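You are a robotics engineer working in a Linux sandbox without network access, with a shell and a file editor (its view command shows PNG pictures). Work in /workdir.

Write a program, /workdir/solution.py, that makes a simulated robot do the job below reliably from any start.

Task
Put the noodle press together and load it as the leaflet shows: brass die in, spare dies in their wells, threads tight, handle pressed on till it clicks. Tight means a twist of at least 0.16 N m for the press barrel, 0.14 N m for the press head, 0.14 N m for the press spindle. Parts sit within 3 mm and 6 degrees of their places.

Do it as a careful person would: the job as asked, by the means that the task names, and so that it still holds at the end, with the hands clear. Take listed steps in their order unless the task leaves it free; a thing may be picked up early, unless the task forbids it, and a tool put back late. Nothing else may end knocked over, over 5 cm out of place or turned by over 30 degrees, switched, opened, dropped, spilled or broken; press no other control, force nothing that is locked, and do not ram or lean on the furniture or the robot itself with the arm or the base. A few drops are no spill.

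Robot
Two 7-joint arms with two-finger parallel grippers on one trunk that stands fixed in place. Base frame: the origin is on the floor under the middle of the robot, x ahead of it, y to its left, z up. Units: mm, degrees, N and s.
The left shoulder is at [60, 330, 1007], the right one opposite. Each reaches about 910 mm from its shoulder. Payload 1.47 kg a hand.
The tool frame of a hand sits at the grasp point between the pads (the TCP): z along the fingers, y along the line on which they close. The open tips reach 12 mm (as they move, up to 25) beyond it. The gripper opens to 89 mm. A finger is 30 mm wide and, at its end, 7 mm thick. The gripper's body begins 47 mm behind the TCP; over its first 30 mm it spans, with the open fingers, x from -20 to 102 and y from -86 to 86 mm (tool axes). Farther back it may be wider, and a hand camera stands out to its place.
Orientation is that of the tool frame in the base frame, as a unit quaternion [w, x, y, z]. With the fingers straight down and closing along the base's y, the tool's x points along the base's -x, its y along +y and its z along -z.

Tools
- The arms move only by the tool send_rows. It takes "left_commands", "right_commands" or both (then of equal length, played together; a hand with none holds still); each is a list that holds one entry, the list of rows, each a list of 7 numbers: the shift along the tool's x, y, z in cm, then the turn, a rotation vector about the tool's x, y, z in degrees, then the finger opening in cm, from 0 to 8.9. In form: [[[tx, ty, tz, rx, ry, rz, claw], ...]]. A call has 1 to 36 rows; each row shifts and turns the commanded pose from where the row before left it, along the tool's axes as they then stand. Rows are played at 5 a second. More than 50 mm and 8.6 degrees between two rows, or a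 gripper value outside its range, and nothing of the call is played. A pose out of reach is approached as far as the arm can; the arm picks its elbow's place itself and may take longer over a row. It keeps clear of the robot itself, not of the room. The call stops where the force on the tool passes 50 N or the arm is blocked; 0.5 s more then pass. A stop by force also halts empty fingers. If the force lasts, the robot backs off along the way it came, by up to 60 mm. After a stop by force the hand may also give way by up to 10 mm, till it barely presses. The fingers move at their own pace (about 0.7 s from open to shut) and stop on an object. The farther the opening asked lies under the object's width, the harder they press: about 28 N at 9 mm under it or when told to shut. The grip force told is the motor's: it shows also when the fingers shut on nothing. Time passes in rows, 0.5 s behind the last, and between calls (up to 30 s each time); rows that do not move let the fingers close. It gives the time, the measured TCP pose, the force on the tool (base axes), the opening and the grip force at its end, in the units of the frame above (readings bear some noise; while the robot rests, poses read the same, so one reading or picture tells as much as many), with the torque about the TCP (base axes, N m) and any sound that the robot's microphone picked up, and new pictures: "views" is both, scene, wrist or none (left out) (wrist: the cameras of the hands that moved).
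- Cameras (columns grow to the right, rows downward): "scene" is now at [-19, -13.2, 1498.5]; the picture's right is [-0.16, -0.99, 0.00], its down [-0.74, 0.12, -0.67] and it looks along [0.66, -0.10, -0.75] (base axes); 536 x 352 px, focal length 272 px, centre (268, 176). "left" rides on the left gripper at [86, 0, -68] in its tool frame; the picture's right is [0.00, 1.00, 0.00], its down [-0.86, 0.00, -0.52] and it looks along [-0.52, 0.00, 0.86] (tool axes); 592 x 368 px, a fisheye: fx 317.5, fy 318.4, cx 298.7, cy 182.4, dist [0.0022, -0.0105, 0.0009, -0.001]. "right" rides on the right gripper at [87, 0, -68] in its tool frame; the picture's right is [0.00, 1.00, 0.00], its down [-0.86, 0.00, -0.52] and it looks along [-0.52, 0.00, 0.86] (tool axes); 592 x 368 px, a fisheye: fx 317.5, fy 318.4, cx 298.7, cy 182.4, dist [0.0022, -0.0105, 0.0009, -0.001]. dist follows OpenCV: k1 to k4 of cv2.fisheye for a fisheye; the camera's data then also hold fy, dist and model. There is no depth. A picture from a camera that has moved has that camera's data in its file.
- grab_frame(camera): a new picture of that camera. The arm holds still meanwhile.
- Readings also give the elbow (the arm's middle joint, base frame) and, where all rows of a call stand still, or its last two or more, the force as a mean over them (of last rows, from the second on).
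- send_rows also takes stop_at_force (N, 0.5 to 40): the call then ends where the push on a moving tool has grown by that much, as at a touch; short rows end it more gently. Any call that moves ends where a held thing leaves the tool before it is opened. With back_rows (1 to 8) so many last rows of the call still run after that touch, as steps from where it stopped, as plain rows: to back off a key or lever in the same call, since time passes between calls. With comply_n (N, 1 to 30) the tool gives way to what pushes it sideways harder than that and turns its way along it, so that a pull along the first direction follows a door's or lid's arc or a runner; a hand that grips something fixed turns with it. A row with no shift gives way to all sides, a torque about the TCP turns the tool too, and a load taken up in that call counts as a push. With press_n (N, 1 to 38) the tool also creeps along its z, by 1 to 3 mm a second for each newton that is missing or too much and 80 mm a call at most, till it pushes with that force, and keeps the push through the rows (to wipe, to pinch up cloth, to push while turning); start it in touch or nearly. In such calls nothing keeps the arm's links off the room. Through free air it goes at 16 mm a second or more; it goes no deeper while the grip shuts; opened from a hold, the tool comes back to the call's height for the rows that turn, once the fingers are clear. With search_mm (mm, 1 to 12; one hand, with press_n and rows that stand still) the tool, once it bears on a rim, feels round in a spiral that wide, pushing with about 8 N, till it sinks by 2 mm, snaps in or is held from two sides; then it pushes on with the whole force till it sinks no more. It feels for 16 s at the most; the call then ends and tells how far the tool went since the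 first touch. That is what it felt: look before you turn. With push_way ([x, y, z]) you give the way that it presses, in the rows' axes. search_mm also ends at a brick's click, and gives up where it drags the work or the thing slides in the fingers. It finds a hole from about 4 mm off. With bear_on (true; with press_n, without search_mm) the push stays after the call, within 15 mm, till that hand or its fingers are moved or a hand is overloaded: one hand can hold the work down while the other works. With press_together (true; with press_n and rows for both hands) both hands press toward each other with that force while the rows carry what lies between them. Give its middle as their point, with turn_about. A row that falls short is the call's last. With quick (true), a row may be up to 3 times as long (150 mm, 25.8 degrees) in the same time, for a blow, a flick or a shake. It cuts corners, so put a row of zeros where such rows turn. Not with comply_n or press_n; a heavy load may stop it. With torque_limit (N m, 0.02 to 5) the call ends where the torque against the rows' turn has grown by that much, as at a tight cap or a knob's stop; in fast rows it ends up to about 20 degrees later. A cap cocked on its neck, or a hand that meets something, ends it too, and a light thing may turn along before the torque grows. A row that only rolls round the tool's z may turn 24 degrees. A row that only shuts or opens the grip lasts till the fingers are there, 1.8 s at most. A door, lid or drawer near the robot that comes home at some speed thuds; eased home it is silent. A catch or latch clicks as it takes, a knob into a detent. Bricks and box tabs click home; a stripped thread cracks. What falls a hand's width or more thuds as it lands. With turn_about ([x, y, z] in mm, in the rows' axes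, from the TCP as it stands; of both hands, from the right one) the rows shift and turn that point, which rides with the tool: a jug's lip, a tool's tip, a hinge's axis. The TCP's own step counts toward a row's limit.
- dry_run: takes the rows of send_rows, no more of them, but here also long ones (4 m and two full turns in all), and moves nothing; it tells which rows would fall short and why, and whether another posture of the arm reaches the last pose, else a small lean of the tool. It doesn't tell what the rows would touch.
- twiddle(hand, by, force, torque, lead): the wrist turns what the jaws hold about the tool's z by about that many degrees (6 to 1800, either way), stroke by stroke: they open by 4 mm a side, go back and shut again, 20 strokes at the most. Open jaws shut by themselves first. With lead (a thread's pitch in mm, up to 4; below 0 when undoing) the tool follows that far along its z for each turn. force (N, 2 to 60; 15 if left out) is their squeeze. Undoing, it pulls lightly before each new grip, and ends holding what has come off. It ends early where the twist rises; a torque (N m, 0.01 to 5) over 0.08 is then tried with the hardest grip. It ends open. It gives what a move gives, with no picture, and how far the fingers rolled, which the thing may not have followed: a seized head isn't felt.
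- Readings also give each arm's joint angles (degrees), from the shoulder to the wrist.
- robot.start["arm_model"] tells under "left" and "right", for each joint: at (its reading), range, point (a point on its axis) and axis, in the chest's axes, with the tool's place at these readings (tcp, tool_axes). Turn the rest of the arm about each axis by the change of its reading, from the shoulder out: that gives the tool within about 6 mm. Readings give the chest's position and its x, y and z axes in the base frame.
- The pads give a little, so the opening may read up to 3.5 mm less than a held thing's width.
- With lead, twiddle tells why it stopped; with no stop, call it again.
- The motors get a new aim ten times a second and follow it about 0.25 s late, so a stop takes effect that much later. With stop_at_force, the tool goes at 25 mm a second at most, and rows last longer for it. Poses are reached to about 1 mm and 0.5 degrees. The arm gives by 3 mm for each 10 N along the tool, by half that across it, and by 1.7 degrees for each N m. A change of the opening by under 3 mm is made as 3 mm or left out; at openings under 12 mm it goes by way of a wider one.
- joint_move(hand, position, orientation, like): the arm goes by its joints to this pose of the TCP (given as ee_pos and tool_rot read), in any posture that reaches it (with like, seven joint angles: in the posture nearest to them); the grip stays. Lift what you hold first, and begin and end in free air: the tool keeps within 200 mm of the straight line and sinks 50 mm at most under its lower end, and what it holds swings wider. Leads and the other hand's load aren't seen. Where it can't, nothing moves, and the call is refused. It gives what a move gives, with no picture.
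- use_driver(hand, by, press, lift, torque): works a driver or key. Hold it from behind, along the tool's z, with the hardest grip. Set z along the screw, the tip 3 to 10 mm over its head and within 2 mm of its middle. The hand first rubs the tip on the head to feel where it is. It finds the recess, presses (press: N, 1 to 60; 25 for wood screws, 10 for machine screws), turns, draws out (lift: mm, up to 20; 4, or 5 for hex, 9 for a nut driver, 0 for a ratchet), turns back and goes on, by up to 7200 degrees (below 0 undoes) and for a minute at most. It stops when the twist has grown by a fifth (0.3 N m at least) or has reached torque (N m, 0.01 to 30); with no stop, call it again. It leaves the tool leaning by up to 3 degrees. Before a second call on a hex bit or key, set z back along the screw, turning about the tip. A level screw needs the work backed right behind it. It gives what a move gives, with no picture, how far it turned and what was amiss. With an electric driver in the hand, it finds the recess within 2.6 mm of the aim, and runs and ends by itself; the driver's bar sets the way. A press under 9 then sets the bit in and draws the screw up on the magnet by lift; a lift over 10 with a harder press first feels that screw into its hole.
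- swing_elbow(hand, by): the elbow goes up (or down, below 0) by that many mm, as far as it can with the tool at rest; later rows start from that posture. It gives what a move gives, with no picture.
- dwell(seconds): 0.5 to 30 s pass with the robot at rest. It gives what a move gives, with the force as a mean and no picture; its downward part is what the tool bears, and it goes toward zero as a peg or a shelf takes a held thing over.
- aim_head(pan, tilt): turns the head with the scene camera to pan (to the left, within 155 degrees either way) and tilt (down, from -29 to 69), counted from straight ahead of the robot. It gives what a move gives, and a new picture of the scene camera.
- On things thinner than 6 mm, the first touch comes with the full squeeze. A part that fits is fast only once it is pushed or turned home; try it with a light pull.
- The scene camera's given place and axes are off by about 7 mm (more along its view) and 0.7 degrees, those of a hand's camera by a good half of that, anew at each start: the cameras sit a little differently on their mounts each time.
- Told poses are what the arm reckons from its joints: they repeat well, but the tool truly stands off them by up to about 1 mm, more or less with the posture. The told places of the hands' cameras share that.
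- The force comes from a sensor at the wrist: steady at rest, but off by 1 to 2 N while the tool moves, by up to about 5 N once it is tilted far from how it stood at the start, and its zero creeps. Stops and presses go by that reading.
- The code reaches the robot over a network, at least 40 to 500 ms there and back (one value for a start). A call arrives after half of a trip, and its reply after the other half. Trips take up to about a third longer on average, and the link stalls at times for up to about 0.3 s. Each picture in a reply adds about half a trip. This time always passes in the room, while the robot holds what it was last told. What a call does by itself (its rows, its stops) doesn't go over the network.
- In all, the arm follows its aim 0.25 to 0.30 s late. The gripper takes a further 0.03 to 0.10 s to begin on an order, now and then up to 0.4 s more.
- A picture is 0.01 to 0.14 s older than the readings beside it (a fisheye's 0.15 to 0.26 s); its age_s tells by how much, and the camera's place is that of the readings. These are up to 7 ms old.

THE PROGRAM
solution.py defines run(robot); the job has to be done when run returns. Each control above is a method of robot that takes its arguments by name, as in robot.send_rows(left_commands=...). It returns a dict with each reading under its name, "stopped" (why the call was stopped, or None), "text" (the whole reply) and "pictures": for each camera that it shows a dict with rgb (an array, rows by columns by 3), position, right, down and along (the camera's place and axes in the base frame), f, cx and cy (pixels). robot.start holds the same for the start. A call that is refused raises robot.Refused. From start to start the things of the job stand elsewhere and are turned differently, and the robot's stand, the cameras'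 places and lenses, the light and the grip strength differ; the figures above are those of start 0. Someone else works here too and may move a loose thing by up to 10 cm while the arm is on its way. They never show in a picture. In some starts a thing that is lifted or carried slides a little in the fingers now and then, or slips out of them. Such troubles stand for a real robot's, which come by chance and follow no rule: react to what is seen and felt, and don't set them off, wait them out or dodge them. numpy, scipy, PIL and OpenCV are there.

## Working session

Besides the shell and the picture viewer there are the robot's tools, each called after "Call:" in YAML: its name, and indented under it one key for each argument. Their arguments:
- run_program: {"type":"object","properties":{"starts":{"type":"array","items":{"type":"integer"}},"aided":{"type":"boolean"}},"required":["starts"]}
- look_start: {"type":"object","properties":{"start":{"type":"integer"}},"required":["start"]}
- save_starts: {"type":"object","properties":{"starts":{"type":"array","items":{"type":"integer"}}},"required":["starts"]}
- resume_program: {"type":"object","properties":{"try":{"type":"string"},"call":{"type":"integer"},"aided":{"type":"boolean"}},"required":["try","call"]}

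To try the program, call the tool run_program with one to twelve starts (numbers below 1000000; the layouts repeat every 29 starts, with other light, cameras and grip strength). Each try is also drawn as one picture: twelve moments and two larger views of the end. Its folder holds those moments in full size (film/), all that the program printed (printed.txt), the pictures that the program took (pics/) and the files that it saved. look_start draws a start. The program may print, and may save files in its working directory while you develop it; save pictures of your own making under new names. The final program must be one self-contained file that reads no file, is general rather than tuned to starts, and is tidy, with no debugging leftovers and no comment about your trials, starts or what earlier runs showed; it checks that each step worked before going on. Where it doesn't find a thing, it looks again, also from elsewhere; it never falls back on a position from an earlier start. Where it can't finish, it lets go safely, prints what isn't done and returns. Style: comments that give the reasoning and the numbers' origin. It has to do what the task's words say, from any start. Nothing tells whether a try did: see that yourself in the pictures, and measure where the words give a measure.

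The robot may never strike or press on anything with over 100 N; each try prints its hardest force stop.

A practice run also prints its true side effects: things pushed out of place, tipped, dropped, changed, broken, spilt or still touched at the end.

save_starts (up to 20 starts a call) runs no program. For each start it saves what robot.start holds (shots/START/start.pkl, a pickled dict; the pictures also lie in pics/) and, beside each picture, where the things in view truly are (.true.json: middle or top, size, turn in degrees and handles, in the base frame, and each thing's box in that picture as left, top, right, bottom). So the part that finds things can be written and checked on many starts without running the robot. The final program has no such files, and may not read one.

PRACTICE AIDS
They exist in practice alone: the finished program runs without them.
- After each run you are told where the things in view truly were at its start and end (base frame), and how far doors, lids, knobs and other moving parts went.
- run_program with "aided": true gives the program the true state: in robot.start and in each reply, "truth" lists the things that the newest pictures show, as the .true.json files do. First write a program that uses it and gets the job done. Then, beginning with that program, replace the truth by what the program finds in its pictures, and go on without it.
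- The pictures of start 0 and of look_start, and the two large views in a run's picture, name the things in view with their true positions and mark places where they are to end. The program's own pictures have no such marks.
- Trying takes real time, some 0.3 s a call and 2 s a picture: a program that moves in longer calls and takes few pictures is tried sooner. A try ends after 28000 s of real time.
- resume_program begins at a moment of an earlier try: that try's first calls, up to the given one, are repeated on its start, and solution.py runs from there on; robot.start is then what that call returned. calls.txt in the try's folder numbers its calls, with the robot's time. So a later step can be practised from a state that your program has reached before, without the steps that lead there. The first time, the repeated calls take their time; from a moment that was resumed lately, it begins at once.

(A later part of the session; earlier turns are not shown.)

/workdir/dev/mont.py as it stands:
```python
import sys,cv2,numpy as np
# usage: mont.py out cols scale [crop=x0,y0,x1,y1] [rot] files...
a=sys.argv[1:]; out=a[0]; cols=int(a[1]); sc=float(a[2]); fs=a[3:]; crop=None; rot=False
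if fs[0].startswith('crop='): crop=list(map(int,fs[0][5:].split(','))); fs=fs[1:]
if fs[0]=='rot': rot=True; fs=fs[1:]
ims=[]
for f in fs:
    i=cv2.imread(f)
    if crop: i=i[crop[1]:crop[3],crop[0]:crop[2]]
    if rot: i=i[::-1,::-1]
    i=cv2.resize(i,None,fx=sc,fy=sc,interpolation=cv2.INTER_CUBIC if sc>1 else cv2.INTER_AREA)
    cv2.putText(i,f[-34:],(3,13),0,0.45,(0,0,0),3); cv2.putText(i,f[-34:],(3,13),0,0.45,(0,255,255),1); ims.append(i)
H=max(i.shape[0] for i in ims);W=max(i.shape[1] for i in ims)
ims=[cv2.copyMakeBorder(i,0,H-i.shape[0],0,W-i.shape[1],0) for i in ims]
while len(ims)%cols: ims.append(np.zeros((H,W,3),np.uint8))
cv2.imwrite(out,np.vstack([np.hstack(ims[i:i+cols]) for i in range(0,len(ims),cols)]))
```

Call:
run_program:
  starts: [42,43,44,45,46,47]
  aided: true

```text
start 42: the program ran to its end; ended at 1044 s after 547 calls; force stops 0; side effects: none; picture: runs/055_start42/film.png
truly, at the start (base frame, mm): noodle press stand middle [724.0, -62.0, 765.0], turned -87.0 degrees; brass die middle [556.0, 15.0, 744.0], turned -97.0 degrees; dough roll middle [550.0, -192.0, 757.0], turned -127.0 degrees; press piston middle [662.0, -376.0, 747.0], turned -113.0 degrees; silver die middle [601.0, -304.0, 744.0], turned -83.0 degrees; black die middle [625.0, 106.0, 744.0], turned -92.0 degrees; press barrel middle [711.0, 245.0, 780.0], turned -54.0 degrees; press head middle [713.0, 100.0, 751.0], turned -96.0 degrees; press spindle middle [765.0, -365.0, 773.0], turned -90.0 degrees; press handle middle [763.0, -250.0, 745.0], turned -104.0 degrees
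truly, at the end (base frame, mm): noodle press stand middle [724.0, -62.0, 765.0], turned -87.0 degrees; dough roll middle [724.0, -61.0, 827.0], turned -127.0 degrees; press piston middle [724.0, -62.0, 884.0], turned -162.0 degrees; silver die middle [717.0, -133.0, 757.0], turned -71.0 degrees; black die middle [708.0, 8.0, 757.0], turned -74.0 degrees; press barrel middle [724.0, -62.0, 832.0], turned -9.0 degrees; press head middle [714.0, 101.0, 751.0], turned -96.0 degrees; press spindle middle [765.0, -365.0, 773.0], turned -90.0 degrees; press handle middle [763.0, -250.0, 745.0], turned -104.0 degrees
Trouble: the barrel is not in the left hand.
Trouble: the piston is not in the right hand.
Trouble: the piston is not in its place.
Trouble: the piston is not in the right hand.
Trouble: the piston is not in the right hand.
Trouble: the piston is not in the right hand.
Trouble: the piston is not in the right hand.
Trouble: the piston is not in the right hand.
Trouble: the piston is not in the right hand.
Trouble: the black die is not in the left hand.
Not done: piston, head, spindle, handle.

start 43: the program ran to its end; ended at 1331 s after 587 calls; force stops 0; side effects: none; picture: runs/055_start43/film.png
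truly, at the start (base frame, mm): noodle press stand middle [686.0, -43.0, 765.0], turned -102.0 degrees; brass die middle [624.0, 117.0, 744.0], turned -88.0 degrees; dough roll middle [620.0, -201.0, 757.0], turned -119.0 degrees; press piston middle [529.0, -374.0, 747.0], turned -103.0 degrees; silver die middle [591.0, -296.0, 744.0], turned -67.0 degrees; black die middle [622.0, 196.0, 744.0], turned -109.0 degrees; press barrel middle [856.0, 209.0, 780.0], turned -116.0 degrees; press head middle [755.0, 171.0, 751.0], turned -99.0 degrees; press spindle middle [765.0, -365.0, 773.0], turned -90.0 degrees; press handle middle [799.0, -268.0, 745.0], turned -88.0 degrees
truly, at the end (base frame, mm): noodle press stand middle [608.0, -43.0, 765.0], turned -102.0 degrees; silver die middle [582.0, -108.0, 757.0], turned -50.0 degrees; black die middle [612.0, 28.0, 757.0], turned -122.0 degrees; press barrel middle [608.0, -43.0, 833.0], turned -84.0 degrees; press head middle [608.0, -43.0, 885.0], turned -59.0 degrees; press spindle middle [608.0, -43.0, 911.0], turned -67.0 degrees; press handle middle [608.0, -43.0, 947.0], turned -163.0 degrees
Trouble: the stand is no longer where it was.
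Trouble: the brass die is not in the left hand.
Trouble: the barrel is not in the left hand.
The press is assembled and loaded.

start 44: the program ran to its end; ended at 2129 s after 867 calls; force stops 0; side effects: none; picture: runs/055_start44/film.png
truly, at the start (base frame, mm): noodle press stand middle [745.0, -27.0, 765.0], turned -88.0 degrees; brass die middle [615.0, 18.0, 744.0], turned -95.0 degrees; dough roll middle [677.0, -203.0, 757.0], turned -96.0 degrees; press piston middle [616.0, -279.0, 747.0], turned -100.0 degrees; silver die middle [537.0, -288.0, 744.0], turned -110.0 degrees; black die middle [536.0, 165.0, 744.0], turned -107.0 degrees; press barrel middle [682.0, 294.0, 780.0], turned -94.0 degrees; press head middle [733.0, 156.0, 751.0], turned -120.0 degrees; press spindle middle [765.0, -365.0, 773.0], turned -90.0 degrees; press handle middle [776.0, -262.0, 745.0], turned -101.0 degrees
truly, at the end (base frame, mm): noodle press stand middle [745.0, -27.0, 765.0], turned -88.0 degrees; silver die middle [601.0, -210.0, 744.0], turned 7.0 degrees; black die middle [730.0, 42.0, 757.0], turned -105.0 degrees; press barrel middle [745.0, -27.0, 832.0], turned -74.0 degrees; press head middle [745.0, -27.0, 885.0], turned 42.0 degrees; press spindle middle [746.0, -131.0, 755.0], turned -154.0 degrees; press handle middle [776.0, -262.0, 745.0], turned -101.0 degrees
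Trouble: the brass die is not in the right hand.
Trouble: the piston is not in the right hand.
Trouble: the head is not in the left hand.
Trouble: the spindle is not in the right hand.
Trouble: no hand can take the spindle where it is.
Trouble: the spindle is no longer where it was.
Trouble: the spindle is no longer where it was.
Trouble: no hand can take the spindle where it is.
Trouble: no hand can take the spindle where it is.
Trouble: the spindle is no longer where it was.
Trouble: the spindle is no longer where it was.
Trouble: the black die is not in the left hand.
Trouble: the right hand did not arrive (12 mm off).
Trouble: the right hand did not arrive (10 mm off).
Trouble: the right hand did not arrive (13 mm off).
Trouble: the right hand did not arrive (12 mm off).
Trouble: the right hand did not arrive (13 mm off).
Trouble: the right hand did not arrive (11 mm off).
Trouble: the right hand did not arrive (13 mm off).
Trouble: the right hand did not arrive (12 mm off).
Not done: spindle, handle, silver die.

start 45: the program ran to its end; ended at 1198 s after 628 calls; force stops 0; side effects: none; picture: runs/055_start45/film.png
truly, at the start (base frame, mm): noodle press stand middle [695.0, -37.0, 765.0], turned -92.0 degrees; brass die middle [554.0, 48.0, 744.0], turned -57.0 degrees; dough roll middle [603.0, -180.0, 757.0], turned -89.0 degrees; press piston middle [555.0, -255.0, 747.0], turned -73.0 degrees; silver die middle [663.0, -250.0, 744.0], turned -102.0 degrees; black die middle [606.0, 171.0, 744.0], turned -56.0 degrees; press barrel middle [708.0, 258.0, 780.0], turned -69.0 degrees; press head middle [751.0, 152.0, 751.0], turned -114.0 degrees; press spindle middle [765.0, -365.0, 773.0], turned -90.0 degrees; press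 handle middle [798.0, -207.0, 745.0], turned -85.0 degrees
truly, at the end (base frame, mm): noodle press stand middle [695.0, -37.0, 765.0], turned -92.0 degrees; silver die middle [681.0, -106.0, 757.0], turned -92.0 degrees; black die middle [686.0, 34.0, 757.0], turned -55.0 degrees; press barrel middle [695.0, -37.0, 833.0], turned -33.0 degrees; press head middle [695.0, -37.0, 885.0], turned -70.0 degrees; press spindle middle [695.0, -37.0, 911.0], turned -93.0 degrees; press handle middle [695.0, -37.0, 947.0], turned -99.0 degrees
Trouble: the brass die is not in the left hand.
Trouble: the head is not in the left hand.
Trouble: the black die is not in the left hand.
The press is assembled and loaded.

start 46: the program ran to its end; ended at 1953 s after 1029 calls; force stops 0; side effects: none; picture: runs/055_start46/film.png
truly, at the start (base frame, mm): noodle press stand middle [677.0, -46.0, 765.0], turned -98.0 degrees; brass die middle [527.0, 46.0, 744.0], turned -94.0 degrees; dough roll middle [698.0, -265.0, 757.0], turned -84.0 degrees; press piston middle [718.0, -427.0, 747.0], turned -119.0 degrees; silver die middle [582.0, -304.0, 744.0], turned -65.0 degrees; black die middle [668.0, 165.0, 744.0], turned -82.0 degrees; press barrel middle [719.0, 262.0, 780.0], turned -101.0 degrees; press head middle [797.0, 151.0, 751.0], turned -101.0 degrees; press spindle middle [765.0, -365.0, 773.0], turned -90.0 degrees; press handle middle [809.0, -278.0, 745.0], turned -122.0 degrees
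truly, at the end (base frame, mm): noodle press stand middle [677.0, -46.0, 765.0], turned -98.0 degrees; press piston middle [678.0, -45.0, 861.0], turned 104.0 degrees; silver die middle [656.0, -113.0, 757.0], turned -41.0 degrees; black die middle [675.0, 25.0, 757.0], turned -91.0 degrees; press barrel middle [677.0, -46.0, 832.0], turned -39.0 degrees; press head middle [677.0, -46.0, 885.0], turned -67.0 degrees; press spindle middle [724.0, -88.0, 758.0], turned -41.0 degrees; press handle middle [809.0, -278.0, 745.0], turned -122.0 degrees
Trouble: the barrel is not in the left hand.
Trouble: the dough is not in the right hand.
Trouble: the piston is not in the right hand.
Trouble: the piston cannot be brought to where a hand can use it.
Trouble: the piston cannot be brought to where a hand can use it.
Trouble: the spindle is not in the right hand.
Trouble: the spindle is no longer where it was.
Trouble: no hand can take the spindle where it is.
Trouble: no hand can take the spindle where it is.
Trouble: no hand can take the spindle where it is.
Trouble: no hand can take the spindle where it is.
Trouble: no hand can take the spindle where it is.
Trouble: no hand can take the spindle where it is.
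Trouble: the silver die is not in the right hand.
Not done: spindle, handle.

start 47: the program ran to its end; ended at 1291 s after 479 calls; force stops 0; side effects: none; picture: runs/055_start47/film.png
truly, at the start (base frame, mm): noodle press stand middle [674.0, -42.0, 765.0], turned -96.0 degrees; brass die middle [552.0, 61.0, 744.0], turned -115.0 degrees; dough roll middle [690.0, -243.0, 757.0], turned -94.0 degrees; press piston middle [658.0, -409.0, 747.0], turned -100.0 degrees; silver die middle [620.0, -299.0, 744.0], turned -105.0 degrees; black die middle [591.0, 207.0, 744.0], turned -82.0 degrees; press barrel middle [885.0, 215.0, 780.0], turned -114.0 degrees; press head middle [700.0, 172.0, 751.0], turned -94.0 degrees; press spindle middle [765.0, -365.0, 773.0], turned -90.0 degrees; press handle middle [750.0, -265.0, 745.0], turned -86.0 degrees
truly, at the end (base frame, mm): noodle press stand middle [674.0, -42.0, 765.0], turned -96.0 degrees; brass die middle [675.0, -42.0, 796.0], turned -116.0 degrees; dough roll middle [690.0, -243.0, 757.0], turned -94.0 degrees; press piston middle [658.0, -409.0, 747.0], turned -100.0 degrees; silver die middle [655.0, -111.0, 757.0], turned -118.0 degrees; black die middle [670.0, 28.0, 757.0], turned -83.0 degrees; press barrel middle [844.0, -40.0, 764.0], turned 131.0 degrees; press head middle [700.0, 172.0, 751.0], turned -94.0 degrees; press spindle middle [765.0, -365.0, 773.0], turned -90.0 degrees; press handle middle [750.0, -265.0, 745.0], turned -86.0 degrees
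Trouble: the barrel is not in the left hand.
Trouble: the barrel is not in the right hand.
Trouble: the barrel is not in the right hand.
Trouble: the barrel is not in the right hand.
Trouble: the barrel is not in the right hand.
Trouble: the barrel is not in the right hand.
Trouble: the barrel is not in the right hand.
Trouble: the barrel is not in the right hand.
Trouble: the black die is not in the left hand.
Trouble: the silver die is not in the right hand.
Not done: barrel, dough, piston, head, spindle, handle.
```

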